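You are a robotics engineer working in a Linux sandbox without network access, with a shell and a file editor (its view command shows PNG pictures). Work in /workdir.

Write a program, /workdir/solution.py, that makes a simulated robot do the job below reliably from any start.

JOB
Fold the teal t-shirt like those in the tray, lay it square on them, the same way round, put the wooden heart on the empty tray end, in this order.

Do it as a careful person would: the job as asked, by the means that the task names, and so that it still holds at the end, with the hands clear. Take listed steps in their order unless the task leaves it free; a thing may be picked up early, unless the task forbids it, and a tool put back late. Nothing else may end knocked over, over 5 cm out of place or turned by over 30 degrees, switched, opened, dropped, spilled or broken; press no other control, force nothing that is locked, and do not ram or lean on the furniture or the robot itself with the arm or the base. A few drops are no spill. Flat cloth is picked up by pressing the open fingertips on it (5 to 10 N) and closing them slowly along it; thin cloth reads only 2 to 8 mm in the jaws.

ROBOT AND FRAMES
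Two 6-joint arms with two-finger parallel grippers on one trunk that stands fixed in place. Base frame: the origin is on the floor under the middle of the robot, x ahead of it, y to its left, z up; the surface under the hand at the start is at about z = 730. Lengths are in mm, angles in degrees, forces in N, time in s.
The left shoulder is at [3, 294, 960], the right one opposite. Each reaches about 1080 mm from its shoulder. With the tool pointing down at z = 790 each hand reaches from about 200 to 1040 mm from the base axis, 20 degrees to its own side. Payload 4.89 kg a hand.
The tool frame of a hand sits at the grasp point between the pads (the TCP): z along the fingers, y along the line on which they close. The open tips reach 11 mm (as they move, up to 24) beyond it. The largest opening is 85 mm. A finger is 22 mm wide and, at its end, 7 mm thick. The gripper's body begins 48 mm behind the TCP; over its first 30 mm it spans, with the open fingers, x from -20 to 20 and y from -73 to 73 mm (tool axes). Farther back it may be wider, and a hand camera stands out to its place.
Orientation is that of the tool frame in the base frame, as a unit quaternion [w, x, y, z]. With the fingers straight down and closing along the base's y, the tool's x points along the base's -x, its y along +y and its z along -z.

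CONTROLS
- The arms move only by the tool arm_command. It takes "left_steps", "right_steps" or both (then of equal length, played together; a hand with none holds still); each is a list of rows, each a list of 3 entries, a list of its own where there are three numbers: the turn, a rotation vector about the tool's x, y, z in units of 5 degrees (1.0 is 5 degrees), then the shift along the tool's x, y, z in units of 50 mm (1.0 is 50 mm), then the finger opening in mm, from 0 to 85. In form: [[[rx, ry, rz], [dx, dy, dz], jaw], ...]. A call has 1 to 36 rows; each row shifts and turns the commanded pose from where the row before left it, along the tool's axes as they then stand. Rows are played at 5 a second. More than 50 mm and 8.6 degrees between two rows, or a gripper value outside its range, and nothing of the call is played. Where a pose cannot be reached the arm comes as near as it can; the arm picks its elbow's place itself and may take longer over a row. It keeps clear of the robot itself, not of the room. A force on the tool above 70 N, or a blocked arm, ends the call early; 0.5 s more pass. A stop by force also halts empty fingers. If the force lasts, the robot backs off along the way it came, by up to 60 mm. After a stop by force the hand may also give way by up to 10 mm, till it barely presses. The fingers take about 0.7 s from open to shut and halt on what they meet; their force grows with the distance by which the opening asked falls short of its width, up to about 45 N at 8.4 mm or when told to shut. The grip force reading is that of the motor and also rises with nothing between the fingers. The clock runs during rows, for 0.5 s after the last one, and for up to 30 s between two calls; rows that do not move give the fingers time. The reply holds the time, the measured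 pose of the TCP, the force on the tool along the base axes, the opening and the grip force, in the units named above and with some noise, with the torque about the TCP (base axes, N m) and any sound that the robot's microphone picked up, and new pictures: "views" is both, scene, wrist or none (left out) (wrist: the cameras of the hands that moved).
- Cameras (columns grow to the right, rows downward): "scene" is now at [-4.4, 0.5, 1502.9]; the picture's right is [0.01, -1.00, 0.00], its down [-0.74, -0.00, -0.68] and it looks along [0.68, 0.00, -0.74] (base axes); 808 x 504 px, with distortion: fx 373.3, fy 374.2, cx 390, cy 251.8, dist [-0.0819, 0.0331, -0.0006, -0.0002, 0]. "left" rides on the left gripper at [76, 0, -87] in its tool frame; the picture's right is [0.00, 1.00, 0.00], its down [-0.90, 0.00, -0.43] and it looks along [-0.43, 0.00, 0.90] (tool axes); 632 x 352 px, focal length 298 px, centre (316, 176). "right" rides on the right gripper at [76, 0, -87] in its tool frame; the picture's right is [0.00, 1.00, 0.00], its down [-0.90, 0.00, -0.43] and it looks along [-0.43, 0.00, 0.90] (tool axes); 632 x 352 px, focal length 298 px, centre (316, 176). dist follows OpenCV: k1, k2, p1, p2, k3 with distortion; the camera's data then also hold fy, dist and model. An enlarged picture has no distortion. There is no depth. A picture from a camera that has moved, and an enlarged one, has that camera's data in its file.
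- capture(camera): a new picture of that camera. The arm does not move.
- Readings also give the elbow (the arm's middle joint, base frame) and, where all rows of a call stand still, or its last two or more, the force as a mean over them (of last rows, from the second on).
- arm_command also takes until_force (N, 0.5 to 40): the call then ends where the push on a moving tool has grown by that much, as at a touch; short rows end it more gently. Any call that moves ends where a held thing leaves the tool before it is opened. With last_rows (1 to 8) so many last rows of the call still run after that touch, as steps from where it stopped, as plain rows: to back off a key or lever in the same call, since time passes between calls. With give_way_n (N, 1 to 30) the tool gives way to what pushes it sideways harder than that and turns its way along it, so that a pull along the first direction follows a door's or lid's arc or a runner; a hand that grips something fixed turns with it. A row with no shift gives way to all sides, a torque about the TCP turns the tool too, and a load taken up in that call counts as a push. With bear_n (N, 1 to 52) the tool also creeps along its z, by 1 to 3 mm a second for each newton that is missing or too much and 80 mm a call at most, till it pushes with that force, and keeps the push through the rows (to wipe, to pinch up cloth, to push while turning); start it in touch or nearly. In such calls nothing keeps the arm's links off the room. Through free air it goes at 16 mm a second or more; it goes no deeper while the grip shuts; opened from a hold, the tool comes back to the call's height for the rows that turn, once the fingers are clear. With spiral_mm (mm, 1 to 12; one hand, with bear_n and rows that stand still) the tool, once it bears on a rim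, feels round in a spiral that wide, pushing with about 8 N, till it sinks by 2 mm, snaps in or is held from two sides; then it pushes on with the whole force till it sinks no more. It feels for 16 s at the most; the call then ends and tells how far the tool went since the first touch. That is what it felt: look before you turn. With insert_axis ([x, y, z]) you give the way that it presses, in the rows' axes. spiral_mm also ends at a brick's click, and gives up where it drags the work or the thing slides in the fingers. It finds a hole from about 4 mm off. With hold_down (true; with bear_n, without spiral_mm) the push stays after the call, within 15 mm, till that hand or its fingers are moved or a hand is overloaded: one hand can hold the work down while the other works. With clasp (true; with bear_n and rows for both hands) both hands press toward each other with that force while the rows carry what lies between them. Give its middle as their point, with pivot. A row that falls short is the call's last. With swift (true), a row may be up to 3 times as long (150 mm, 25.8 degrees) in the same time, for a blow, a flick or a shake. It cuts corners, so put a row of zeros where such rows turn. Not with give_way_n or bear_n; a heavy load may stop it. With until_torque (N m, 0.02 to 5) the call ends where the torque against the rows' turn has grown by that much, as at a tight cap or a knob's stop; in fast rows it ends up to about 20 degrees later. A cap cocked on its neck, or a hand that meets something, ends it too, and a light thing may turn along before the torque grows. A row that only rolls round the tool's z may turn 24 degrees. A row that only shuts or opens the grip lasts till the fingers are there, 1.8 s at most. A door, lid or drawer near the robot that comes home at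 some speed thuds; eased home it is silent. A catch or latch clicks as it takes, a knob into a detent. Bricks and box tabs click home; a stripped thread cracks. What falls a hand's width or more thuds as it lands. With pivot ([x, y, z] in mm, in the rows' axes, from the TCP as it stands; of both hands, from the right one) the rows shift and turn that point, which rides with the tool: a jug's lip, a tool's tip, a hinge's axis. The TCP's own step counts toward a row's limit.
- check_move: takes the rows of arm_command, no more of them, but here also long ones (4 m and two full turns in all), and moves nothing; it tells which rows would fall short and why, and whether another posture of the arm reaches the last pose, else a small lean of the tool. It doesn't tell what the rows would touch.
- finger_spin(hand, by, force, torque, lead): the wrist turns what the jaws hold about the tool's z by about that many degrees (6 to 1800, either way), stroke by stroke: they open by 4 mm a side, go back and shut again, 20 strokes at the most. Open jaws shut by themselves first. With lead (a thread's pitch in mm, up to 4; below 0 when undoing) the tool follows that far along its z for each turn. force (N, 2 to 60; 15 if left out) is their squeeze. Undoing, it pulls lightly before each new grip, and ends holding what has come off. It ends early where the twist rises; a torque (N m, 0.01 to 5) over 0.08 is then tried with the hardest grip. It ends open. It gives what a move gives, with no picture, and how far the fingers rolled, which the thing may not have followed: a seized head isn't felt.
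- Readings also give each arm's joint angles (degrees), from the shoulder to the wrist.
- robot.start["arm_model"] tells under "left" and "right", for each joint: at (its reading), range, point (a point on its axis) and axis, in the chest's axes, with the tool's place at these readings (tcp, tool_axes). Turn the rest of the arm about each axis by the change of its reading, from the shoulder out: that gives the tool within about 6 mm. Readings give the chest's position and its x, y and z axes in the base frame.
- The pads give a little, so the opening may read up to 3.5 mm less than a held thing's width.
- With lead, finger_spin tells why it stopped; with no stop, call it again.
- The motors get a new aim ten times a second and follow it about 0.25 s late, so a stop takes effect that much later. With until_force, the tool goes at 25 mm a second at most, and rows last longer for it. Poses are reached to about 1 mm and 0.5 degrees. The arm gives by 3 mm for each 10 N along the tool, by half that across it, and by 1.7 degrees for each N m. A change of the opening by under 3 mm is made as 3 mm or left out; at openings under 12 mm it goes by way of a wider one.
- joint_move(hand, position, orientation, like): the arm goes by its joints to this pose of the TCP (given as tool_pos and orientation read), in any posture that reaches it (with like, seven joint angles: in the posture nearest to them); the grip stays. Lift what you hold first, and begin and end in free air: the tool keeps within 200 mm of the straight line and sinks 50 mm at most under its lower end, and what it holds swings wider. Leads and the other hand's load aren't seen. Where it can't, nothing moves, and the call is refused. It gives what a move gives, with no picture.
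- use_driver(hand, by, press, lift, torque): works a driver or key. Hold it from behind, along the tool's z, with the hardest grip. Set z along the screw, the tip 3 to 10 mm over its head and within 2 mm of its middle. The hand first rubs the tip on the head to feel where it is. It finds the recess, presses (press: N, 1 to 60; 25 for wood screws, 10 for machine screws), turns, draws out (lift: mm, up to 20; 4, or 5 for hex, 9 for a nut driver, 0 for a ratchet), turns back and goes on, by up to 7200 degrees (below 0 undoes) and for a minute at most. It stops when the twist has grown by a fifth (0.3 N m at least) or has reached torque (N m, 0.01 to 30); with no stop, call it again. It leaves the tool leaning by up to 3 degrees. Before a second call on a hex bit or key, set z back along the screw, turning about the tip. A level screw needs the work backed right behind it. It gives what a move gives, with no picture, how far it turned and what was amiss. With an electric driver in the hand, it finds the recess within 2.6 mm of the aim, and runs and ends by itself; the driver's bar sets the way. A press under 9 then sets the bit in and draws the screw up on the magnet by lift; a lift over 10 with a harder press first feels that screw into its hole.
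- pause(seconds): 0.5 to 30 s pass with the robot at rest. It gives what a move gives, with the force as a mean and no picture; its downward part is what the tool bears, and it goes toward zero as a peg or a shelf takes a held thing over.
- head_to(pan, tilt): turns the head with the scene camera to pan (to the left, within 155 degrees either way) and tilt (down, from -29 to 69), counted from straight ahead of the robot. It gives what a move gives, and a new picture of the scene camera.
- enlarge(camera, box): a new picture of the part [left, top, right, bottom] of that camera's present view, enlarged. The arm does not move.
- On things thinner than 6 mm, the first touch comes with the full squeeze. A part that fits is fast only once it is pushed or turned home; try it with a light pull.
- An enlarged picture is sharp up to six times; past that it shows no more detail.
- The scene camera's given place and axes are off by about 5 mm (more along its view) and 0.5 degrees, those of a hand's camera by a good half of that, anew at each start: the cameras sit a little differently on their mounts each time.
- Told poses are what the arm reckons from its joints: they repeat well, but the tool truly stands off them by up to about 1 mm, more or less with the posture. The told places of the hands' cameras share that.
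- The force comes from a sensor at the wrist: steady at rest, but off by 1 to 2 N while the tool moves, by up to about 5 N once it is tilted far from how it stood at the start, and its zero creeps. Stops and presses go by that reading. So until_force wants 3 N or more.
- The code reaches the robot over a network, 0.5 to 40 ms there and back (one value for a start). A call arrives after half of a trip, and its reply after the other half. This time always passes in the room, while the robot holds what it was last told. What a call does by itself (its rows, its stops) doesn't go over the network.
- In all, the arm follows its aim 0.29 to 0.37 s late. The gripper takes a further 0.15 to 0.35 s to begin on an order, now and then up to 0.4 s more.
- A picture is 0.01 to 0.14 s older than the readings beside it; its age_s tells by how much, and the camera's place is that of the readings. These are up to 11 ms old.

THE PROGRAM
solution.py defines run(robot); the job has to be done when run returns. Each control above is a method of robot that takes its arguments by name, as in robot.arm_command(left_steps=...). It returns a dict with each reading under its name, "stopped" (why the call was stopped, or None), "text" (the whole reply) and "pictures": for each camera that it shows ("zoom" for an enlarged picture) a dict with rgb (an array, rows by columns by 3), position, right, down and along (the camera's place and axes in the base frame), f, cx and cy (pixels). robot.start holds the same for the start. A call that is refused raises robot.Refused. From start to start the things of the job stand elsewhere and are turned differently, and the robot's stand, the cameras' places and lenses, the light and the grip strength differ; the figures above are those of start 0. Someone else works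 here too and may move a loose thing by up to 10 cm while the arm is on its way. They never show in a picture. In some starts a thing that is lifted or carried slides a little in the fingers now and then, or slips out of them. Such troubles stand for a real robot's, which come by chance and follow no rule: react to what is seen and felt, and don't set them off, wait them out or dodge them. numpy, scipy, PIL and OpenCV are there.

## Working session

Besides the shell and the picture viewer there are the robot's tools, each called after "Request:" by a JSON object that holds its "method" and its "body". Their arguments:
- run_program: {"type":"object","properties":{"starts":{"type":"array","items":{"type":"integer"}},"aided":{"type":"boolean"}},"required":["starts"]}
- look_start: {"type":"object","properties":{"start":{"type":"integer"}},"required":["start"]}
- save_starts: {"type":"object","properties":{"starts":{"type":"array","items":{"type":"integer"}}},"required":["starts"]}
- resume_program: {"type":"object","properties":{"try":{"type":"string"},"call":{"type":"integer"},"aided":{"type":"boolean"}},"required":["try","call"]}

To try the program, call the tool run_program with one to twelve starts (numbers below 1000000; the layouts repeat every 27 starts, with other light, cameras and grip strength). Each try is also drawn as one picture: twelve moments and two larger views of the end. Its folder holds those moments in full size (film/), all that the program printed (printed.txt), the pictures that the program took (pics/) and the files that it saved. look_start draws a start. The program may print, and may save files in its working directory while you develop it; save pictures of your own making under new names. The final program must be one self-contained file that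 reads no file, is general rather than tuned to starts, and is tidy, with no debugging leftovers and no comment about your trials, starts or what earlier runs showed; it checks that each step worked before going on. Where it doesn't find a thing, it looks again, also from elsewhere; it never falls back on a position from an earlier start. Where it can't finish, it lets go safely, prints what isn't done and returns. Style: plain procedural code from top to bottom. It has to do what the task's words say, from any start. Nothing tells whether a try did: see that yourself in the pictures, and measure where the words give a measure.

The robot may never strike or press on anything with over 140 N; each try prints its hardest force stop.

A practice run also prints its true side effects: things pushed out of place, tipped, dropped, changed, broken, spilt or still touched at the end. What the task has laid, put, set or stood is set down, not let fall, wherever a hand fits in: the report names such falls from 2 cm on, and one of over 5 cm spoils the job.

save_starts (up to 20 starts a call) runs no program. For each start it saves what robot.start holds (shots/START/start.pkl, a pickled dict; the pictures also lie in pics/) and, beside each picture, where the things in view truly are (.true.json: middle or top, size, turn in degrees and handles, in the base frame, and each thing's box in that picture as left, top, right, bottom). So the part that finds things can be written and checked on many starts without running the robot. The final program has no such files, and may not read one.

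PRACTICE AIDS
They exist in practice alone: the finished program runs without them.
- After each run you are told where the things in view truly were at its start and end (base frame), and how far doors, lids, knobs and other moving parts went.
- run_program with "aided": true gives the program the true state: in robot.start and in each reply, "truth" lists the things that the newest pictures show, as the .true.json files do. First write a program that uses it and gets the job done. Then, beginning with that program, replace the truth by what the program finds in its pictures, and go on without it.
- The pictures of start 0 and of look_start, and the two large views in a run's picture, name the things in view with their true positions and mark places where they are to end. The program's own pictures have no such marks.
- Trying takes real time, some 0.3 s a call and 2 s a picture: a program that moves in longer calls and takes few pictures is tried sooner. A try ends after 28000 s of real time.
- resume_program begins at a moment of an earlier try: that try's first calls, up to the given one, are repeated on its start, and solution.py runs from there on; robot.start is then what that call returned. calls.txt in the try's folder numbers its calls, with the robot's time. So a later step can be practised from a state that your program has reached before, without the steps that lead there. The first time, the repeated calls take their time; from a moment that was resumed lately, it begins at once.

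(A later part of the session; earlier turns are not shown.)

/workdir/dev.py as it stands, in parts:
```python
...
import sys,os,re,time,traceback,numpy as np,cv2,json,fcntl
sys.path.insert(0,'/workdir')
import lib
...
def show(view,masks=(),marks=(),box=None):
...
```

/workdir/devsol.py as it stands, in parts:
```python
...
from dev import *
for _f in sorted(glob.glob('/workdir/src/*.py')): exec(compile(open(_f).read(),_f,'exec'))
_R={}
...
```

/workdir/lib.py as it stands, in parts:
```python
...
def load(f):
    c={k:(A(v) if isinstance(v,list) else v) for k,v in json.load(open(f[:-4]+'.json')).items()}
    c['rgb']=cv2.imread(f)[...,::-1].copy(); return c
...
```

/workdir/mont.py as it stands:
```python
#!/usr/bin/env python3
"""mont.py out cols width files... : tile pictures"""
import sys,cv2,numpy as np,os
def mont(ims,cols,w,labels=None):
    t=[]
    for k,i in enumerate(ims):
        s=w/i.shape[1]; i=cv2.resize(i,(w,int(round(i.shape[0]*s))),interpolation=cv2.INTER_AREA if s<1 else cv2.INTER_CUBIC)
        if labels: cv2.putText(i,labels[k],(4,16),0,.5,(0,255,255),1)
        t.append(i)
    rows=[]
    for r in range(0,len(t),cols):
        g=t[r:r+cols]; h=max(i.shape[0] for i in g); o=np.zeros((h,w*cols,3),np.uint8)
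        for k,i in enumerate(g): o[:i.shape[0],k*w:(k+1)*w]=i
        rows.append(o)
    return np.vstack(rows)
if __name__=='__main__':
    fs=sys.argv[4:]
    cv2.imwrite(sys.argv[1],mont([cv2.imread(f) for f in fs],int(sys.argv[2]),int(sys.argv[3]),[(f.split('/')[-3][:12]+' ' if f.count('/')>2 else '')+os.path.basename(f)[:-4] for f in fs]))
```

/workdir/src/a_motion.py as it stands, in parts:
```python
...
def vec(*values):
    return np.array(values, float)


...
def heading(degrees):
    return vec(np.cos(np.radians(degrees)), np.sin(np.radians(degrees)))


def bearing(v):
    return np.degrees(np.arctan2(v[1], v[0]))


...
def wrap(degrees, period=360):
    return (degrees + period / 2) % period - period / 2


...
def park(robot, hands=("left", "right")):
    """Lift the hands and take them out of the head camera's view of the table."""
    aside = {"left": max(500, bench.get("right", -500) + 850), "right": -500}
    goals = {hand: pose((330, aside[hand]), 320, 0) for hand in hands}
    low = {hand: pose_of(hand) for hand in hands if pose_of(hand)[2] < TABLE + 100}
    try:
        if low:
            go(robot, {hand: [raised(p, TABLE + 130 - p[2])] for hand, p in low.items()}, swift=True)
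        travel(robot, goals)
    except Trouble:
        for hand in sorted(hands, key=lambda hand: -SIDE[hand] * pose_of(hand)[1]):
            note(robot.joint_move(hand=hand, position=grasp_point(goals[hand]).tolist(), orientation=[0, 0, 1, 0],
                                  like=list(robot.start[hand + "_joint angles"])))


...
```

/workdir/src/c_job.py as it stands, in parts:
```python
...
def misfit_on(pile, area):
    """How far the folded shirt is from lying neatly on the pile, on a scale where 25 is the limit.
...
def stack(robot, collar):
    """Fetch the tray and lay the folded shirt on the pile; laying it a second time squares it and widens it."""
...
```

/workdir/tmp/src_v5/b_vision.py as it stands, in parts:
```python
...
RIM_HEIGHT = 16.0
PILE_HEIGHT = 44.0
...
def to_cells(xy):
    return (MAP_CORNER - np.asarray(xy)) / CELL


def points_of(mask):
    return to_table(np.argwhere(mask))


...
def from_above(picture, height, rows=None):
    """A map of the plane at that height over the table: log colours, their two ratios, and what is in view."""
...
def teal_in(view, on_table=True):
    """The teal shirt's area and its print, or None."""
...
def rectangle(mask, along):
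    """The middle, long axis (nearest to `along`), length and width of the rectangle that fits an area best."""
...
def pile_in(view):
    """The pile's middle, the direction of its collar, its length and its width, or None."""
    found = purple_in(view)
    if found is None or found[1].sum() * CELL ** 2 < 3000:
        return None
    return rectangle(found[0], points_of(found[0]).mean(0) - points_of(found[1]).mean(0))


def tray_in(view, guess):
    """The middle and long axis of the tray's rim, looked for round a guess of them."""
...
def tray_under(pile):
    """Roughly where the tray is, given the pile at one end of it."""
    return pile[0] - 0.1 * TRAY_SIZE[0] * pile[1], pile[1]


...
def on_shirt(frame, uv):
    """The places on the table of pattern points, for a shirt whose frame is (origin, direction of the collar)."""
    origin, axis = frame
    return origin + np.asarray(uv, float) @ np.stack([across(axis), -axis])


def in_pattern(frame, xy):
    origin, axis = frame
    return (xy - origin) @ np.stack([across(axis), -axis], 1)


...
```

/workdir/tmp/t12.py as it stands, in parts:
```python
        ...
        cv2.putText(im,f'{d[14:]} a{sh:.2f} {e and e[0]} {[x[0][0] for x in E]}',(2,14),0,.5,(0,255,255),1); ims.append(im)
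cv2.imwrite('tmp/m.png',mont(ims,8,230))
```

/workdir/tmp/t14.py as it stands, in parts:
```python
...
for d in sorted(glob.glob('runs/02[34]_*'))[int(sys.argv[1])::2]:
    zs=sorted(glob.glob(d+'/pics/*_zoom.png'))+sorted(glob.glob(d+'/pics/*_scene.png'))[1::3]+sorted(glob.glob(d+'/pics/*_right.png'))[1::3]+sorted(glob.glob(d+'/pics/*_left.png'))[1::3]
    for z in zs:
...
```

Request:
{"method": "run_program", "body": {"starts": [108,110,118,119,120,122,123,124,125,128,129,131]}}

```text
start 108: the program ran to its end; ended at 380 s after 223 calls; force stops 0; side effects: none; picture: runs/025_start108/film.png
truly, at the start (base frame, mm): teal t-shirt middle [612.0, -379.0, 763.0], its own corners (two of the hem, then the upper outer ends) [[533.0, -326.0, 732.0], [709.0, -305.0, 735.0], [680.0, -374.0, 731.0], [590.0, -381.0, 731.0]], the middle of its top edge [677.0, -396.0, 732.0], 18% lying open; wooden heart middle [857.0, -383.0, 739.0], turned 137.0 degrees; empty tray end top [609.0, 401.0, 734.0], turned -98.0 degrees
truly, at the end (base frame, mm): teal t-shirt middle [755.0, 363.0, 792.0], its own corners (two of the hem, then the upper outer ends) [[837.0, 369.0, 779.0], [819.0, 308.0, 784.0], [801.0, 376.0, 801.0], [813.0, 366.0, 800.0]], the middle of its top edge [872.0, 320.0, 777.0], 28% lying open; wooden heart middle [612.0, 409.0, 743.0], turned 164.0 degrees; empty tray end top [602.0, 402.0, 734.0], turned -99.0 degrees
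Trying again: a move was stopped: stopped in row 5 (right hand): the held thing left the tool; the commanded pose is now the measured one
Done.

start 110: the program ran to its end; ended at 498 s after 264 calls; force stops 0; side effects: none; picture: runs/025_start110/film.png
truly, at the start (base frame, mm): teal t-shirt middle [687.0, 16.0, 763.0], its own corners (two of the hem, then the upper outer ends) [[606.0, 65.0, 732.0], [780.0, 94.0, 735.0], [755.0, 23.0, 731.0], [666.0, 12.0, 731.0]], the middle of its top edge [753.0, 1.0, 732.0], 18% lying open; wooden heart middle [879.0, 70.0, 739.0], turned 180.0 degrees; empty tray end top [694.0, 710.0, 734.0], turned -79.0 degrees
truly, at the end (base frame, mm): teal t-shirt middle [857.0, 721.0, 791.0], its own corners (two of the hem, then the upper outer ends) [[949.0, 770.0, 784.0], [935.0, 720.0, 790.0], [871.0, 739.0, 785.0], [922.0, 702.0, 797.0]], the middle of its top edge [979.0, 725.0, 778.0], 27% lying open; wooden heart middle [699.0, 704.0, 743.0], turned -139.0 degrees; empty tray end top [695.0, 707.0, 734.0], turned -79.0 degrees
Done.

start 118: the program ran to its end; ended at 488 s after 321 calls; force stops 0; side effects: none; picture: runs/025_start118/film.png
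truly, at the start (base frame, mm): teal t-shirt middle [743.0, -332.0, 763.0], its own corners (two of the hem, then the upper outer ends) [[650.0, -314.0, 732.0], [803.0, -227.0, 735.0], [804.0, -301.0, 731.0], [724.0, -343.0, 731.0]], the middle of its top edge [809.0, -323.0, 732.0], 18% lying open; wooden heart middle [953.0, -296.0, 739.0], turned -143.0 degrees; empty tray end top [785.0, 414.0, 734.0], turned -86.0 degrees
truly, at the end (base frame, mm): teal t-shirt middle [956.0, 440.0, 790.0], its own corners (two of the hem, then the upper outer ends) [[1047.0, 482.0, 780.0], [1055.0, 419.0, 785.0], [1009.0, 433.0, 784.0], [964.0, 491.0, 785.0]], the middle of its top edge [1060.0, 449.0, 779.0], 26% lying open; wooden heart middle [788.0, 434.0, 743.0], turned -97.0 degrees; empty tray end top [784.0, 425.0, 734.0], turned -85.0 degrees; gift tray middle [908.0, 436.0, 738.0], turned -85.0 degrees; folded purple t-shirt middle [959.0, 436.0, 765.0], turned -84.0 degrees; folded yellow t-shirt middle [970.0, 445.0, 744.0], turned -86.0 degrees
Trying again: the heart is not in the jaws
Taking the tray again: a finger came down on the tray's rim
Taking the tray again: a finger came down on the tray's rim
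Taking the tray again: a finger came down on the tray's rim
Taking the tray again: a finger came down on the tray's rim
Taking the tray again: a finger came down on the tray's rim
Trying again: the tray could not be slid
Taking the tray again: a finger came down on the tray's rim
Taking the tray again: a finger came down on the tray's rim
Taking the tray again: a finger came down on the tray's rim
Taking the tray again: a finger came down on the tray's rim
Taking the tray again: a finger came down on the tray's rim
Taking the tray again: a finger came down on the tray's rim
Stopped: the tray could not be slid. Not done: slide the tray back.
Taking the tray again: a finger came down on the tray's rim
Taking the tray again: a finger came down on the tray's rim
Taking the tray again: a finger came down on the tray's rim
Taking the tray again: a finger came down on the tray's rim
Taking the tray again: a finger came down on the tray's rim
Taking the tray again: a finger came down on the tray's rim
While clearing up: the tray could not be slid

start 119: the program ran to its end; ended at 393 s after 234 calls; force stops 0; side effects: none; picture: runs/025_start119/film.png
truly, at the start (base frame, mm): teal t-shirt middle [650.0, -374.0, 763.0], its own corners (two of the hem, then the upper outer ends) [[559.0, -348.0, 732.0], [720.0, -274.0, 735.0], [714.0, -348.0, 731.0], [631.0, -383.0, 731.0]], the middle of its top edge [718.0, -370.0, 732.0], 19% lying open; wooden heart middle [891.0, -476.0, 739.0], turned 16.0 degrees; empty tray end top [550.0, 283.0, 734.0], turned -89.0 degrees
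truly, at the end (base frame, mm): teal t-shirt middle [719.0, 271.0, 791.0], its own corners (two of the hem, then the upper outer ends) [[808.0, 353.0, 780.0], [793.0, 246.0, 788.0], [779.0, 284.0, 788.0], [725.0, 294.0, 794.0]], the middle of its top edge [836.0, 272.0, 777.0], 29% lying open; wooden heart middle [546.0, 274.0, 743.0], turned 31.0 degrees; empty tray end top [555.0, 279.0, 734.0], turned -90.0 degrees
Done.

start 120: the program ran to its end; ended at 420 s after 236 calls; force stops 0; side effects: none; picture: runs/025_start120/film.png
truly, at the start (base frame, mm): teal t-shirt middle [588.0, -504.0, 763.0], its own corners (two of the hem, then the upper outer ends) [[524.0, -434.0, 732.0], [700.0, -456.0, 735.0], [656.0, -516.0, 731.0], [567.0, -502.0, 731.0]], the middle of its top edge [647.0, -536.0, 732.0], 18% lying open; wooden heart middle [763.0, -520.0, 739.0], turned -178.0 degrees; empty tray end top [606.0, 234.0, 734.0], turned -76.0 degrees
truly, at the end (base frame, mm): teal t-shirt middle [774.0, 263.0, 791.0], its own corners (two of the hem, then the upper outer ends) [[851.0, 302.0, 784.0], [845.0, 215.0, 778.0], [822.0, 210.0, 793.0], [840.0, 289.0, 795.0]], the middle of its top edge [894.0, 285.0, 776.0], 30% lying open; wooden heart middle [616.0, 234.0, 743.0], turned -137.0 degrees; empty tray end top [608.0, 233.0, 734.0], turned -77.0 degrees
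truly, parts that move: window sash turns from 0 (shut) to 80 (open) degrees: 0 at the start, 0 to 0 on the way, 0 at the end; ceiling light switch rocker turns from -7 (shut) to 7 (open) degrees: -7 at the start, -7 to -7 on the way, -7 at the end
Trying again: the heart is not in the jaws
Done.

start 122: the program ran to its end; ended at 426 s after 232 calls; force stops 0; side effects: none; picture: runs/025_start122/film.png
truly, at the start (base frame, mm): teal t-shirt middle [653.0, -23.0, 763.0], its own corners (two of the hem, then the upper outer ends) [[566.0, 15.0, 732.0], [736.0, 66.0, 735.0], [720.0, -7.0, 731.0], [633.0, -30.0, 731.0]], the middle of its top edge [720.0, -29.0, 732.0], 19% lying open; wooden heart middle [862.0, -54.0, 739.0], turned -178.0 degrees; empty tray end top [676.0, 725.0, 734.0], turned -84.0 degrees
truly, at the end (base frame, mm): teal t-shirt middle [836.0, 737.0, 792.0], its own corners (two of the hem, then the upper outer ends) [[904.0, 790.0, 784.0], [896.0, 714.0, 783.0], [898.0, 699.0, 782.0], [871.0, 771.0, 786.0]], the middle of its top edge [956.0, 756.0, 777.0], 27% lying open; wooden heart middle [679.0, 731.0, 743.0], turned -143.0 degrees; empty tray end top [672.0, 727.0, 734.0], turned -84.0 degrees
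truly, parts that move: ceiling light switch rocker turns from -7 (shut) to 7 (open) degrees: -7 at the start, -7 to -7 on the way, -7 at the end
Done.

start 123: the program ran to its end; ended at 392 s after 228 calls; force stops 0; side effects: none; picture: runs/025_start123/film.png
truly, at the start (base frame, mm): teal t-shirt middle [526.0, -475.0, 763.0], its own corners (two of the hem, then the upper outer ends) [[450.0, -419.0, 732.0], [626.0, -405.0, 735.0], [595.0, -473.0, 731.0], [505.0, -477.0, 731.0]], the middle of its top edge [591.0, -494.0, 732.0], 18% lying open; wooden heart middle [849.0, -413.0, 739.0], turned -132.0 degrees; empty tray end top [579.0, 312.0, 734.0], turned -86.0 degrees
truly, at the end (base frame, mm): teal t-shirt middle [737.0, 327.0, 792.0], its own corners (two of the hem, then the upper outer ends) [[819.0, 379.0, 784.0], [813.0, 301.0, 779.0], [775.0, 322.0, 793.0], [767.0, 406.0, 791.0]], the middle of its top edge [860.0, 327.0, 777.0], 27% lying open; wooden heart middle [577.0, 321.0, 743.0], turned -99.0 degrees; empty tray end top [578.0, 314.0, 734.0], turned -86.0 degrees
truly, parts that move: ceiling light switch rocker turns from -7 (shut) to 7 (open) degrees: -7 at the start, -7 to -7 on the way, -7 at the end
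Done.

start 124: the program ran to its end; ended at 344 s after 200 calls; force stops 0; side effects: none; picture: runs/025_start124/film.png
truly, at the start (base frame, mm): teal t-shirt middle [577.0, -393.0, 763.0], its own corners (two of the hem, then the upper outer ends) [[518.0, -320.0, 732.0], [692.0, -352.0, 735.0], [644.0, -410.0, 731.0], [556.0, -390.0, 731.0]], the middle of its top edge [634.0, -430.0, 732.0], 19% lying open; wooden heart middle [812.0, -326.0, 739.0], turned -17.0 degrees; empty tray end top [626.0, 336.0, 734.0], turned -72.0 degrees; gift tray middle [745.0, 374.0, 738.0], turned -72.0 degrees; folded purple t-shirt middle [794.0, 385.0, 765.0], turned -71.0 degrees; folded yellow t-shirt middle [802.0, 395.0, 744.0], turned -73.0 degrees
truly, at the end (base frame, mm): teal t-shirt middle [784.0, 384.0, 791.0], its own corners (two of the hem, then the upper outer ends) [[830.0, 474.0, 782.0], [847.0, 343.0, 782.0], [857.0, 354.0, 776.0], [818.0, 413.0, 792.0]], the middle of its top edge [905.0, 422.0, 772.0], 30% lying open; wooden heart middle [633.0, 344.0, 743.0], turned 49.0 degrees; empty tray end top [624.0, 335.0, 734.0], turned -72.0 degrees
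truly, parts that move: ceiling light switch rocker turns from -7 (shut) to 7 (open) degrees: -7 at the start, -7 to -7 on the way, -7 at the end
Done.

start 125: the program ran to its end; ended at 402 s after 232 calls; force stops 0; side effects: none; picture: runs/025_start125/film.png
truly, at the start (base frame, mm): teal t-shirt middle [694.0, -420.0, 763.0], its own corners (two of the hem, then the upper outer ends) [[623.0, -358.0, 732.0], [800.0, -360.0, 735.0], [763.0, -425.0, 731.0], [673.0, -420.0, 731.0]], the middle of its top edge [757.0, -446.0, 732.0], 18% lying open; wooden heart middle [866.0, -484.0, 739.0], turned 177.0 degrees; empty tray end top [516.0, 327.0, 734.0], turned -79.0 degrees
truly, at the end (base frame, mm): teal t-shirt middle [668.0, 353.0, 792.0], its own corners (two of the hem, then the upper outer ends) [[730.0, 393.0, 780.0], [756.0, 323.0, 782.0], [696.0, 326.0, 799.0], [714.0, 399.0, 805.0]], the middle of its top edge [779.0, 378.0, 777.0], 28% lying open; wooden heart middle [504.0, 329.0, 743.0], turned -140.0 degrees; empty tray end top [506.0, 326.0, 734.0], turned -79.0 degrees
Trying again: the heart is not in the jaws
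Done.

start 128: the program ran to its end; ended at 361 s after 216 calls; force stops 0; side effects: none; picture: runs/025_start128/film.png
truly, at the start (base frame, mm): teal t-shirt middle [725.0, -313.0, 763.0], its own corners (two of the hem, then the upper outer ends) [[641.0, -269.0, 732.0], [813.0, -229.0, 735.0], [792.0, -301.0, 731.0], [704.0, -318.0, 731.0]], the middle of its top edge [791.0, -323.0, 732.0], 18% lying open; wooden heart middle [874.0, -350.0, 739.0], turned -176.0 degrees; empty tray end top [676.0, 455.0, 734.0], turned -99.0 degrees
truly, at the end (base frame, mm): teal t-shirt middle [823.0, 420.0, 790.0], its own corners (two of the hem, then the upper outer ends) [[910.0, 448.0, 792.0], [902.0, 390.0, 789.0], [866.0, 355.0, 789.0], [827.0, 446.0, 785.0]], the middle of its top edge [935.0, 417.0, 777.0], 26% lying open; wooden heart middle [681.0, 451.0, 743.0], turned -160.0 degrees; empty tray end top [676.0, 453.0, 734.0], turned -99.0 degrees
Done.

start 129: the program ran to its end; ended at 647 s after 363 calls; force stops 0; side effects: none; picture: runs/025_start129/film.png
truly, at the start (base frame, mm): teal t-shirt middle [533.0, -512.0, 763.0], its own corners (two of the hem, then the upper outer ends) [[463.0, -450.0, 732.0], [639.0, -453.0, 735.0], [602.0, -517.0, 731.0], [512.0, -512.0, 731.0]], the middle of its top edge [595.0, -539.0, 732.0], 18% lying open; wooden heart middle [719.0, -484.0, 739.0], turned 137.0 degrees; empty tray end top [625.0, 260.0, 734.0], turned -92.0 degrees
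truly, at the end (base frame, mm): teal t-shirt middle [786.0, 241.0, 791.0], its own corners (two of the hem, then the upper outer ends) [[870.0, 264.0, 779.0], [853.0, 209.0, 778.0], [806.0, 188.0, 797.0], [863.0, 250.0, 783.0]], the middle of its top edge [914.0, 220.0, 777.0], 29% lying open; wooden heart middle [629.0, 264.0, 743.0], turned 161.0 degrees; empty tray end top [630.0, 258.0, 734.0], turned -93.0 degrees
truly, parts that move: ceiling light switch rocker turns from -7 (shut) to 7 (open) degrees: -7 at the start, -7 to -7 on the way, -7 at the end; window sash turns from 0 (shut) to 80 (open) degrees: 0 at the start, 0 to 0 on the way, 0 at the end
Trying again: the heart is not in the jaws
Done.

start 131: the program ran to its end; ended at 310 s after 186 calls; force stops 0; side effects: none; picture: runs/025_start131/film.png
truly, at the start (base frame, mm): teal t-shirt middle [513.0, -324.0, 763.0], its own corners (two of the hem, then the upper outer ends) [[449.0, -254.0, 732.0], [625.0, -275.0, 735.0], [581.0, -336.0, 731.0], [492.0, -322.0, 731.0]], the middle of its top edge [572.0, -356.0, 732.0], 18% lying open; wooden heart middle [781.0, -272.0, 739.0], turned -148.0 degrees; empty tray end top [475.0, 437.0, 734.0], turned -92.0 degrees; folded purple t-shirt middle [650.0, 426.0, 765.0], turned -91.0 degrees
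truly, at the end (base frame, mm): teal t-shirt middle [634.0, 428.0, 792.0], its own corners (two of the hem, then the upper outer ends) [[713.0, 468.0, 786.0], [705.0, 390.0, 784.0], [675.0, 381.0, 797.0], [661.0, 467.0, 786.0]], the middle of its top edge [754.0, 422.0, 777.0], 27% lying open; wooden heart middle [477.0, 444.0, 743.0], turned -104.0 degrees; empty tray end top [475.0, 438.0, 734.0], turned -92.0 degrees; gift tray middle [599.0, 433.0, 738.0], turned -92.0 degrees
truly, parts that move: ceiling light switch rocker turns from -7 (shut) to 7 (open) degrees: -7 at the start, -7 to -7 on the way, -7 at the end
Done.
```

```bash
cd /workdir; cat > ends.py <<'E'
import sys,glob,json,re; sys.path.insert(0,'/workdir')
from dev import *
from mont import mont
for f in sorted(glob.glob('src/*.py')): exec(open(f).read())
ims=[]
for d in sorted(glob.glob('runs/%s_*'%sys.argv[1])):
    P=sorted(glob.glob(d+'/pics/*_left.png')); pics=[(p,lib.load(p)) for p in P]; pics=[(p,q) for p,q in pics if q['position'][2]>1200 and '000_' not in p]
    pile=None; last=None; prev=None
    for p,q in pics:
        pl=pile_in(from_above(q,PILE_HEIGHT))
        v=from_above(q,PILE_HEIGHT+20); t=teal_in(v,False)
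        if pl is not None and pl[2]>190 and pl[3]>160: pile=pl; pos=q['position']; last=None; continue
        if pile is not None and t is not None and np.linalg.norm(q['position']-pos)<8: last=(p,v,t)
    if last is None: print(d,'none'); continue
    p,v,t=last; r=rectangle(t[0],pile[1]); m=misfit_on(pile,t[0])
    s='%s m%.0f %.0fx%.0f yaw%.0f'%(d[14:],m,r[2],r[3],wrap(bearing(r[1])-bearing(pile[1]))); print(s,'pile %.0fx%.0f'%pile[2:],'off',in_pattern(pile[:2],r[0][None])[0],p)
    im=show(v,(),on_shirt(pile[:2],np.array([(1,1),(1,-1),(-1,1),(-1,-1)])*vec(pile[3],pile[2])/2),(*pile[0],170)).copy()
    im=cv2.resize(im,(300,300)); cv2.putText(im,s,(2,14),0,.5,(0,255,255),1); ims.append(im)
cv2.imwrite('tmp/m.png',mont(ims,6,300))
E
python3 ends.py 025; sed -n '185,260p' runs/025_start118/calls.txt | cut -c1-200
```

```text
108 m13 216x176 yaw-2 pile 204x171 off [-7.  3.] runs/025_start108/pics/197_left.png
110 m16 217x178 yaw-2 pile 207x174 off [-10.  -2.] runs/025_start110/pics/266_left.png
118 m13 203x177 yaw1 pile 204x169 off [ 4. -8.] runs/025_start118/pics/194_left.png
119 m17 211x188 yaw-2 pile 205x171 off [-2. -1.] runs/025_start119/pics/207_left.png
120 m17 213x188 yaw-2 pile 206x172 off [-5. -4.] runs/025_start120/pics/221_left.png
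122 m15 221x173 yaw0 pile 207x173 off [-0. -3.] runs/025_start122/pics/231_left.png
123 m12 220x174 yaw1 pile 208x173 off [ 7. -1.] runs/025_start123/pics/222_left.png
124 m18 223x174 yaw3 pile 206x173 off [ 3. -5.] runs/025_start124/pics/190_left.png
125 m13 213x175 yaw0 pile 203x170 off [3. 1.] runs/025_start125/pics/215_left.png
128 m17 204x170 yaw3 pile 205x172 off [0. 9.] runs/025_start128/pics/211_left.png
129 m17 226x186 yaw3 pile 209x174 off [-0.  3.] runs/025_start129/pics/353_left.png
131 m11 216x175 yaw-1 pile 206x173 off [5. 1.] runs/025_start131/pics/178_left.png
185 307.6 s capture
186 309.1 s arm_command
187 311.1 s arm_command
188 311.1 s capture
189 313.2 s arm_command
190 314.5 s arm_command
191 316.0 s arm_command
192 317.6 s arm_command
193 318.8 s arm_command
194 324.2 s arm_command
195 326.2 s arm_command
196 328.3 s arm_command
197 329.7 s arm_command
198 329.7 s capture
199 331.7 s arm_command
200 332.9 s arm_command
201 334.4 s arm_command
202 335.6 s arm_command
203 336.8 s arm_command
204 338.6 s arm_command
205 338.6 s capture
206 340.7 s arm_command
207 341.9 s arm_command
208 343.4 s arm_command
209 344.6 s arm_command
210 345.9 s arm_command
211 347.6 s arm_command
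212 347.7 s capture
213 349.7 s arm_command
214 350.9 s arm_command
215 352.4 s arm_command
216 353.6 s arm_command
217 354.8 s arm_command
218 356.6 s arm_command
219 356.6 s capture
220 358.5 s arm_command
221 359.8 s arm_command
222 361.3 s arm_command
223 362.5 s arm_command
224 363.7 s arm_command
225 365.5 s arm_command
226 365.5 s capture
227 367.4 s arm_command
228 368.7 s arm_command
229 370.2 s arm_command
230 371.4 s arm_command
231 372.6 s arm_command
232 373.8 s arm_command
233 374.8 s arm_command
234 376.6 s arm_command
235 379.1 s arm_command
236 379.1 s capture
237 381.9 s arm_command
238 383.1 s arm_command
239 384.7 s arm_command
240 385.9 s arm_command
241 387.1 s arm_command
242 388.9 s arm_command
243 388.9 s capture
244 390.9 s arm_command
245 392.1 s arm_command
246 393.7 s arm_command
247 394.9 s arm_command
248 396.1 s arm_command
249 397.9 s arm_command
250 397.9 s capture
251 399.9 s arm_command
252 401.2 s arm_command
253 402.8 s arm_command
254 404.0 s arm_command
255 405.2 s arm_command
256 407.0 s arm_command
257 407.0 s capture
258 408.9 s arm_command
259 410.1 s arm_command
260 411.7 s arm_command
```

View /workdir/tmp/m.png

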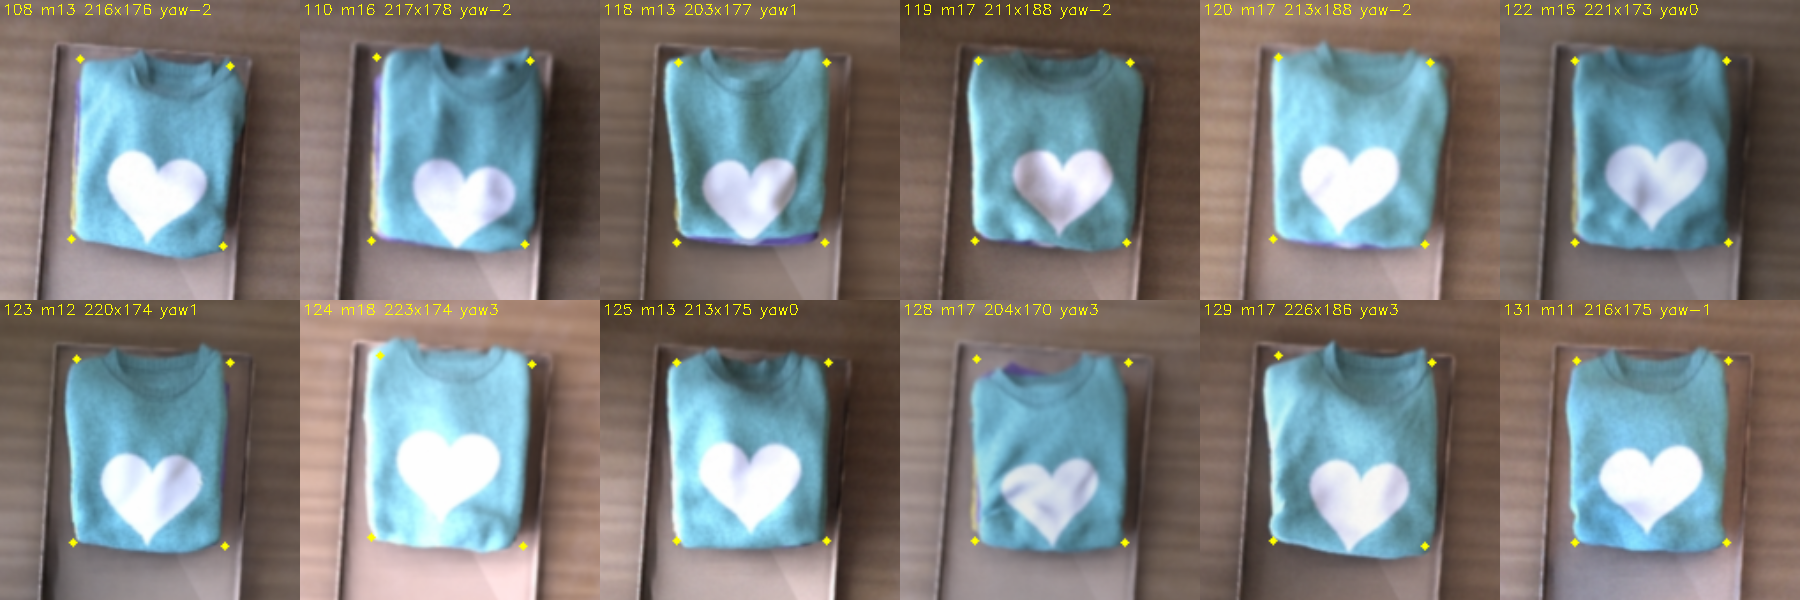

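View /workdir/runs/025_start118/film.png

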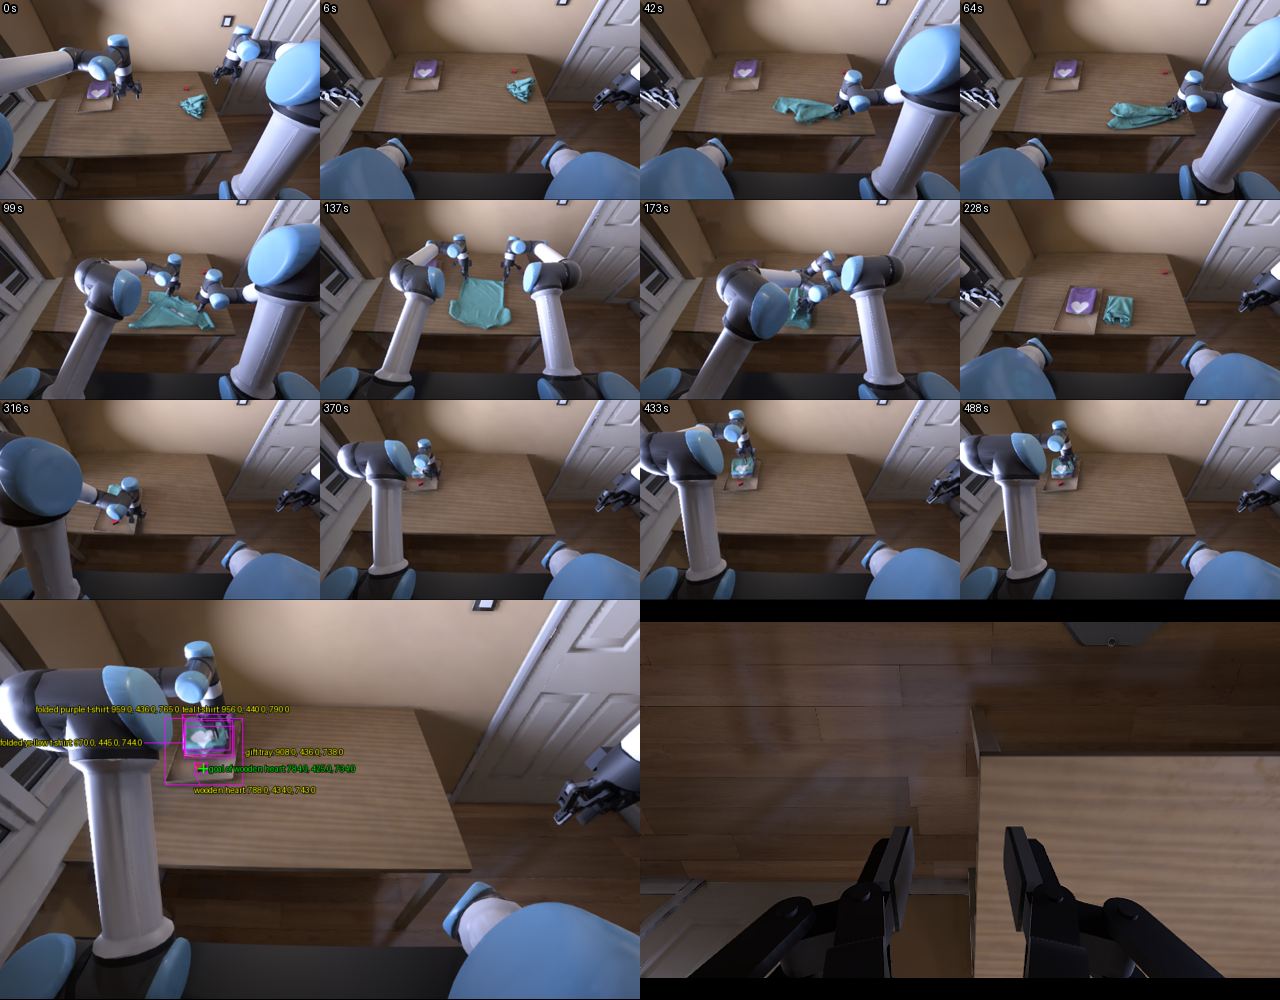

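```bash
cd /workdir; cat > tmp/t16.py <<'E'
import sys,glob,json,re; sys.path.insert(0,'/workdir')
from dev import *
from mont import mont
for f in sorted(glob.glob('src/*.py')): exec(open(f).read())
d='runs/025_start118'; P=sorted(glob.glob(d+'/pics/*_left.png')); pics=[(p,lib.load(p)) for p in P]; pics=[(p,q) for p,q in pics if q['position'][2]>1200 and '000_' not in p and q['position'][0]>450]
g=(vec(909,423),heading(4)); ims=[]
for p,q in pics[:8]:
    v=from_above(q,RIM_HEIGHT); r=tray_in(v,g); print(p,q['position'],r[0],bearing(r[1])); g=r
    ims.append(show(v,(),on_shirt(r,[(125,190),(-125,190),(125,-190),(-125,-190),(-125,95)]),(*r[0],260)))
cv2.imwrite('tmp/m.png',mont(ims,4,450))
E
python3 tmp/t16.py
```

```text
runs/025_start118/pics/148_left.png [ 703.  426. 1255.] [911. 433.] 5.5
runs/025_start118/pics/224_left.png [ 708.  433. 1258.] [907. 461.] 6.000000000000001
runs/025_start118/pics/232_left.png [ 706.  461. 1260.] [907. 457.] 6.000000000000001
runs/025_start118/pics/239_left.png [ 708.  459. 1260.] [907. 457.] 6.000000000000001
runs/025_start118/pics/247_left.png [ 706.  458. 1260.] [909. 463.] 5.000000000000001
runs/025_start118/pics/254_left.png [ 706.  461. 1260.] [909. 463.] 5.000000000000001
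runs/025_start118/pics/265_left.png [ 708.  462. 1260.] [909. 461.] 5.500000000000001
runs/025_start118/pics/272_left.png [ 710.  462. 1261.] [909. 461.] 5.500000000000001
```

View /workdir/tmp/m.png

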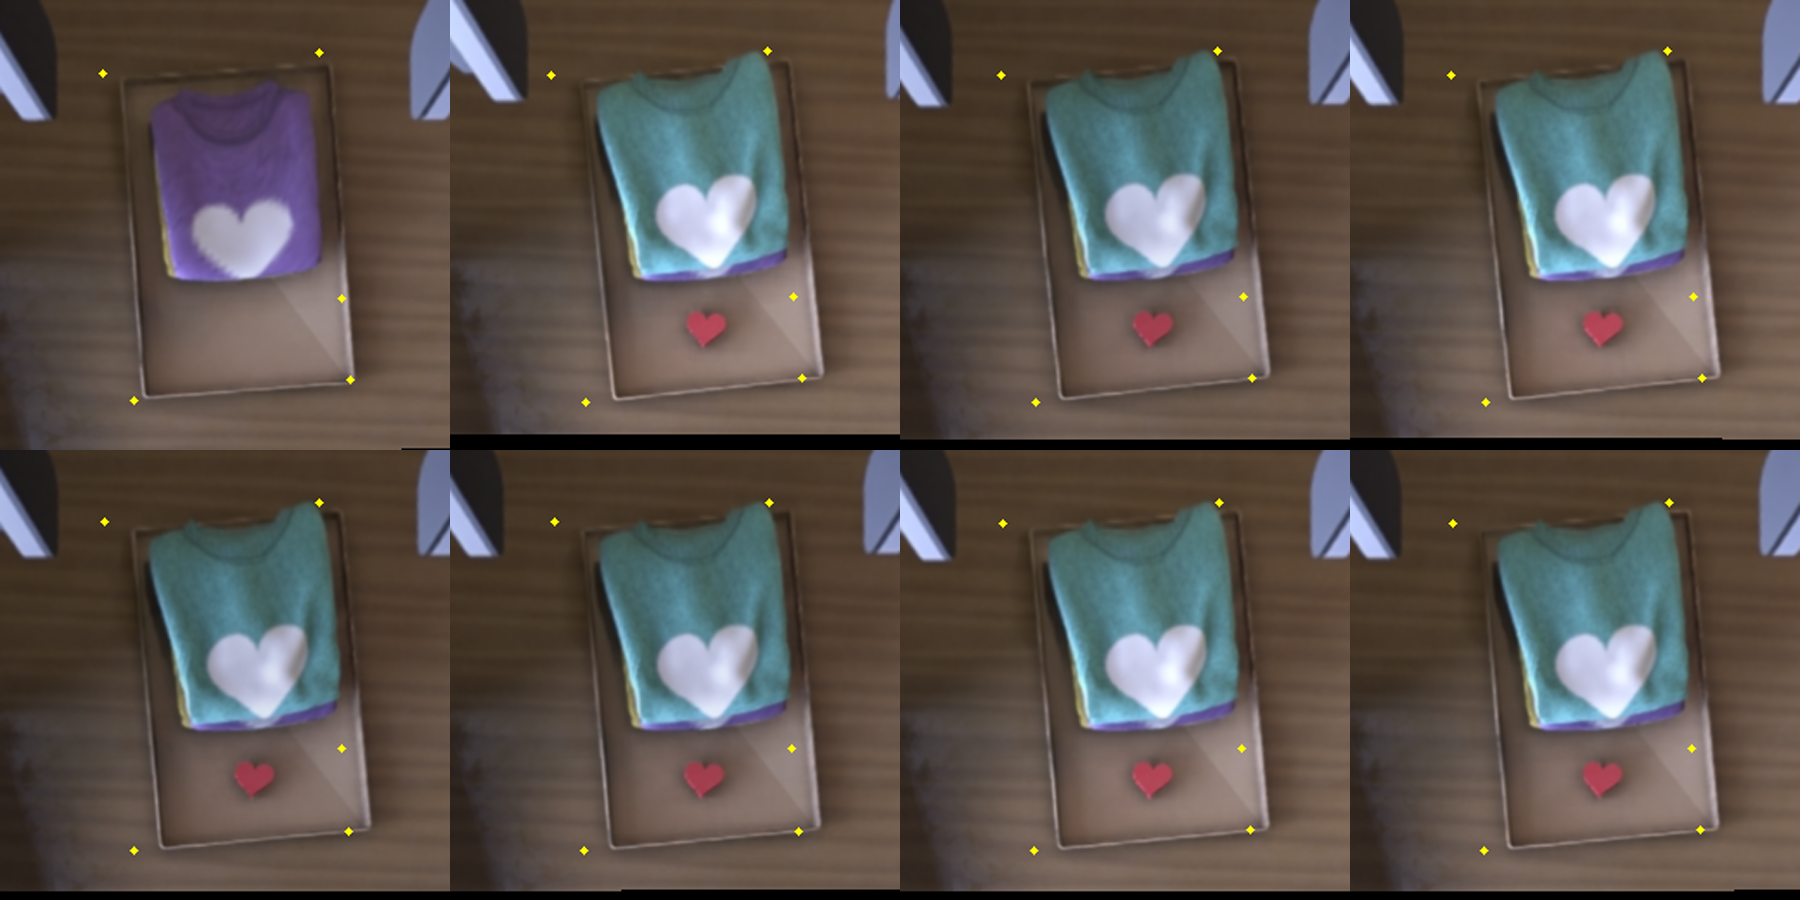

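```bash
cd /workdir; grep -ho '"name": "gift tray"[^}]*' shots/*/*/*.true.json shots/*/*.true.json 2>/dev/null | head -n 2; cat > tmp/t17.py <<'E'
import sys,glob,json,re,pickle; sys.path.insert(0,'/workdir')
from dev import *
from mont import mont
for f in sorted(glob.glob('src/*.py')): exec(open(f).read())
data=[]
for d in sorted(glob.glob('runs/02[345]_*')):
    P=sorted(glob.glob(d+'/pics/*_left.png'))
    for p in P:
        if '000_' in p: continue
        j=json.load(open(p[:-3]+'json'))
        if j['position'][2]<1200: continue
        q=lib.load(p); pl=pile_in(from_above(q,PILE_HEIGHT))
        if pl is None or pl[2]<190:
            t=teal_in(from_above(q,PILE_HEIGHT+20),False)
            if t is None or t[1].sum()<500: continue
            pl=rectangle(t[0],points_of(t[0]).mean(0)-points_of(t[1]).mean(0))
        data.append((p,tray_under(pl)))
pickle.dump(data,open('tmp/trays.pkl','wb')); print(len(data))
E
time python3 tmp/t17.py
```

```text
"name": "gift tray", "centre": [675.0, 285.0, 738.0], "size": [250.0, 380.0, 16.0], "yaw": -89.0, "tilt": 0, "foot_top_z": [730.0, 746.0], "box": [408, 35, 632, 277]
"name": "gift tray", "centre": [675.0, 285.0, 738.0], "size": [250.0, 380.0, 16.0], "yaw": -89.0, "tilt": 0, "foot_top_z": [730.0, 746.0]
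281
real	0m58.508s
user	0m56.843s
sys	0m4.136s
```

```bash
cd /workdir; cat > tmp/t18.py <<'E'
import sys,glob,json,re,pickle; sys.path.insert(0,'/workdir')
from dev import *
from mont import mont
for f in sorted(glob.glob('src/*.py')): exec(open(f).read())
data=pickle.load(open('tmp/trays.pkl','rb'))
prof={}
for p,g in data[::4]:
    v=from_above(lib.load(p),RIM_HEIGHT); r=tray_in(v,g)
    b=v['logs'].mean(2).astype(np.float32); ridge=cv2.GaussianBlur(b,(0,0),.7)-cv2.GaussianBlur(b,(0,0),2.5)
    us=np.arange(105,140,1.); vs=np.arange(170,205,1.)
    def samp(xy):
        c=to_cells(xy).astype(np.float32); return cv2.remap(ridge,c[...,1],c[...,0],cv2.INTER_LINEAR)
    L,R=[samp(on_shirt(r,np.stack(np.meshgrid(s*us,np.linspace(90,170,30)),-1))).mean(0) for s in (1,-1)]
    N,F=[samp(on_shirt(r,np.stack(np.meshgrid(np.linspace(-110,110,50),s*vs),-1))).mean(1) for s in (1,-1)]
    print(p[5:],r[0],'%.1f'%bearing(r[1]),'L %d R %d W %d  N %d F %d len %d'%(us[L.argmax()],us[R.argmax()],us[L.argmax()]+us[R.argmax()],vs[N.argmax()],vs[F.argmax()],vs[N.argmax()]+vs[F.argmax()]),'%.2f %.2f %.2f %.2f'%(L.max(),R.max(),N.max(),F.max()))
E
python3 tmp/t18.py
```

```text
023_start10/pics/132_left.png [905. 420.] 3.5 L 139 R 139 W 278  N 170 F 191 len 361 -0.00 -0.02 0.00 0.08
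023_start10/pics/181_left.png [602. 224.] -4.4 L 123 R 123 W 246  N 179 F 189 len 368 0.30 0.35 0.25 0.07
023_start12/pics/193_left.png [728. 263.] 13.2 L 124 R 122 W 246  N 186 F 190 len 376 0.16 0.23 0.01 0.05
023_start12/pics/238_left.png [534.  66.] -4.7 L 123 R 123 W 246  N 181 F 191 len 372 0.28 0.30 0.24 0.04
023_start14/pics/176_left.png [529. 383.] -4.1 L 122 R 124 W 246  N 173 F 190 len 363 0.31 0.48 0.31 0.09
023_start14/pics/222_left.png [820. 740.] 5.6 L 122 R 123 W 245  N 191 F 170 len 361 0.30 0.32 0.24 0.01
023_start14/pics/264_left.png [836. 740.] 5.1 L 122 R 124 W 246  N 204 F 170 len 374 0.37 0.30 0.07 0.02
023_start15/pics/259_left.png [555. 157.] -4.4 L 123 R 123 W 246  N 202 F 189 len 391 0.30 0.30 0.23 0.03
023_start16/pics/163_left.png [564. 158.] -4.9 L 123 R 124 W 247  N 204 F 192 len 396 0.23 0.22 0.20 0.01
023_start16/pics/213_left.png [751. 363.] 18.0 L 125 R 122 W 247  N 188 F 189 len 377 0.16 0.19 0.05 0.04
023_start17/pics/169_left.png [530. 166.] -3.8 L 121 R 124 W 245  N 185 F 189 len 374 0.30 0.35 0.28 0.09
023_start18/pics/199_left.png [527. 214.] -4.1 L 123 R 125 W 248  N 173 F 191 len 364 0.23 0.30 0.32 0.07
023_start18/pics/256_left.png [764. 484.] -16.6 L 125 R 123 W 248  N 191 F 189 len 380 0.19 0.16 0.09 0.05
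023_start19/pics/178_left.png [526. 216.] -4.5 L 125 R 124 W 249  N 177 F 190 len 367 0.26 0.30 0.29 0.06
023_start2/pics/197_left.png [807. 731.] 10.4 L 123 R 123 W 246  N 170 F 192 len 362 0.33 0.37 0.05 0.12
023_start2/pics/243_left.png [534. 404.] -5.0 L 122 R 124 W 246  N 173 F 190 len 363 0.34 0.46 0.25 0.07
023_start22/pics/160_left.png [528. 188.] -4.1 L 124 R 124 W 248  N 175 F 190 len 365 0.26 0.32 0.32 0.07
023_start22/pics/234_left.png [666. 454.] 12.6 L 124 R 124 W 248  N 190 F 189 len 379 0.22 0.24 0.04 0.08
024_start28/pics/180_left.png [648. 410.] -13.7 L 121 R 124 W 245  N 188 F 188 len 376 0.35 0.39 0.13 0.08
024_start28/pics/214_left.png [535. 186.] -4.5 L 122 R 124 W 246  N 181 F 191 len 372 0.37 0.43 0.33 0.11
024_start30/pics/233_left.png [790. 372.] 12.0 L 122 R 125 W 247  N 188 F 188 len 376 0.32 0.30 0.15 0.10
024_start30/pics/278_left.png [535. 159.] -4.2 L 122 R 125 W 247  N 178 F 191 len 369 0.31 0.34 0.27 0.05
024_start31/pics/148_left.png [532. 186.] -4.6 L 122 R 123 W 245  N 189 F 185 len 374 0.25 0.29 0.11 0.06
024_start31/pics/196_left.png [806. 391.] -18.3 L 122 R 123 W 245  N 189 F 171 len 360 0.21 0.22 0.16 0.02
024_start32/pics/168_left.png [510. 210.] -4.8 L 122 R 123 W 245  N 172 F 202 len 374 0.18 0.19 0.11 0.06
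024_start32/pics/209_left.png [553. 167.] -1.1 L 139 R 105 W 244  N 192 F 191 len 383 0.01 0.01 0.01 0.02
024_start32/pics/258_left.png [757. 400.] -2.9 L 127 R 124 W 251  N 190 F 187 len 377 0.04 0.01 0.04 0.03
024_start33/pics/196_left.png [554. 188.] -4.4 L 122 R 123 W 245  N 199 F 191 len 390 0.26 0.33 0.26 0.02
024_start34/pics/193_left.png [530. 179.] -4.1 L 123 R 123 W 246  N 189 F 185 len 374 0.21 0.24 0.13 0.06
024_start34/pics/252_left.png [730. 359.] -11.2 L 123 R 123 W 246  N 190 F 171 len 361 0.22 0.23 0.13 0.03
024_start35/pics/177_left.png [561. 158.] 0.2 L 139 R 105 W 244  N 200 F 194 len 394 0.01 0.01 0.88 0.02
024_start36/pics/252_left.png [556. 176.] -4.2 L 121 R 122 W 243  N 204 F 188 len 392 0.23 0.28 0.05 0.02
024_start36/pics/299_left.png [531. 175.] -4.8 L 121 R 122 W 243  N 189 F 187 len 376 0.23 0.26 0.02 0.02
024_start40/pics/159_left.png [529. 269.] -4.3 L 122 R 124 W 246  N 190 F 186 len 376 0.25 0.29 0.11 0.07
024_start40/pics/220_left.png [654. 632.] -8.1 L 122 R 124 W 246  N 189 F 185 len 374 0.25 0.23 0.13 0.04
024_start51/pics/192_left.png [527. 221.] -3.5 L 123 R 123 W 246  N 175 F 191 len 366 0.25 0.29 0.40 0.04
024_start52/pics/143_left.png [549. 222.] -4.2 L 122 R 122 W 244  N 192 F 190 len 382 0.26 0.31 0.01 0.03
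024_start52/pics/179_left.png [504. 226.] -4.6 L 121 R 124 W 245  N 170 F 191 len 361 0.31 0.28 0.04 0.08
024_start53/pics/165_left.png [875. 429.] 18.5 L 122 R 123 W 245  N 204 F 170 len 374 0.14 0.14 0.07 0.05
024_start53/pics/200_left.png [526. 231.] -4.5 L 122 R 123 W 245  N 170 F 190 len 360 0.20 0.21 0.26 0.06
025_start108/pics/156_left.png [720. 385.] -8.4 L 122 R 122 W 244  N 178 F 194 len 372 0.26 0.25 0.12 0.09
025_start108/pics/197_left.png [509. 233.] -4.9 L 120 R 124 W 244  N 170 F 190 len 360 0.29 0.26 0.03 0.05
025_start108/pics/251_left.png [724. 382.] -9.8 L 121 R 123 W 244  N 190 F 173 len 363 0.24 0.24 0.11 0.03
025_start110/pics/249_left.png [534. 435.] -3.8 L 123 R 124 W 247  N 173 F 191 len 364 0.29 0.43 0.33 0.05
025_start110/pics/294_left.png [818. 727.] 10.0 L 122 R 125 W 247  N 190 F 185 len 375 0.30 0.31 0.11 0.02
025_start118/pics/161_left.png [570. 237.] -2.8 L 125 R 117 W 242  N 170 F 189 len 359 0.25 0.28 0.26 0.09
025_start118/pics/213_left.png [580. 241.] -4.0 L 118 R 124 W 242  N 191 F 179 len 370 0.22 0.25 0.26 0.04
025_start118/pics/247_left.png [909. 462.] 5.5 L 113 R 129 W 242  N 191 F 179 len 370 0.01 0.01 0.13 0.03
025_start118/pics/280_left.png [909. 461.] 5.4 L 115 R 128 W 243  N 191 F 180 len 371 0.01 0.01 0.14 0.04
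025_start118/pics/313_left.png [908. 461.] 6.0 L 116 R 139 W 255  N 189 F 182 len 371 0.01 0.04 0.13 0.03
025_start118/pics/342_left.png [910. 461.] 5.4 L 115 R 128 W 243  N 191 F 179 len 370 0.01 0.01 0.13 0.04
025_start119/pics/188_left.png [532. 122.] -4.3 L 121 R 122 W 243  N 177 F 194 len 371 0.23 0.29 0.17 0.09
025_start119/pics/226_left.png [532. 120.] -4.7 L 121 R 123 W 244  N 177 F 193 len 370 0.22 0.28 0.17 0.05
025_start119/pics/262_left.png [697. 275.] -0.6 L 122 R 122 W 244  N 191 F 191 len 382 0.26 0.30 0.02 0.02
025_start120/pics/221_left.png [522.  36.] -4.6 L 121 R 123 W 244  N 170 F 191 len 361 0.19 0.20 0.11 0.02
025_start120/pics/265_left.png [733. 260.] 12.9 L 123 R 122 W 245  N 190 F 184 len 374 0.20 0.17 0.09 0.02
025_start122/pics/231_left.png [526. 359.] -3.9 L 123 R 123 W 246  N 172 F 190 len 362 0.24 0.35 0.31 0.03
025_start122/pics/263_left.png [799. 741.] 6.0 L 123 R 123 W 246  N 190 F 187 len 377 0.22 0.24 0.11 0.03
025_start123/pics/222_left.png [529. 166.] -4.1 L 122 R 125 W 247  N 171 F 189 len 360 0.36 0.28 0.30 0.05
025_start123/pics/255_left.png [702. 326.] 3.5 L 123 R 125 W 248  N 192 F 188 len 380 0.23 0.20 0.09 0.02
025_start124/pics/190_left.png [527. 154.] -3.7 L 122 R 124 W 246  N 177 F 190 len 367 0.23 0.27 0.37 0.02
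025_start124/pics/223_left.png [745. 376.] 17.6 L 122 R 123 W 245  N 190 F 187 len 377 0.20 0.18 0.08 0.02
025_start125/pics/198_left.png [535. 173.] -4.8 L 119 R 123 W 242  N 178 F 190 len 368 0.37 0.41 0.30 0.09
025_start125/pics/258_left.png [637. 351.] 9.6 L 120 R 123 W 243  N 192 F 177 len 369 0.32 0.33 0.16 0.04
025_start128/pics/170_left.png [514. 206.] -5.0 L 121 R 124 W 245  N 190 F 183 len 373 0.16 0.19 0.08 0.04
025_start128/pics/211_left.png [504. 206.] -5.0 L 122 R 122 W 244  N 170 F 190 len 360 0.18 0.20 0.21 0.03
025_start128/pics/246_left.png [795. 431.] -10.0 L 121 R 123 W 244  N 189 F 184 len 373 0.12 0.14 0.10 0.03
025_start129/pics/353_left.png [527. 133.] -4.3 L 124 R 123 W 247  N 176 F 190 len 366 0.27 0.27 0.27 0.06
025_start129/pics/397_left.png [753. 249.] -2.6 L 125 R 122 W 247  N 190 F 191 len 381 0.24 0.27 0.19 0.03
025_start131/pics/178_left.png [526. 217.] -3.1 L 124 R 123 W 247  N 177 F 190 len 367 0.25 0.19 0.41 0.05
025_start131/pics/212_left.png [602. 434.] -2.4 L 123 R 123 W 246  N 190 F 174 len 364 0.15 0.17 0.12 0.02
```

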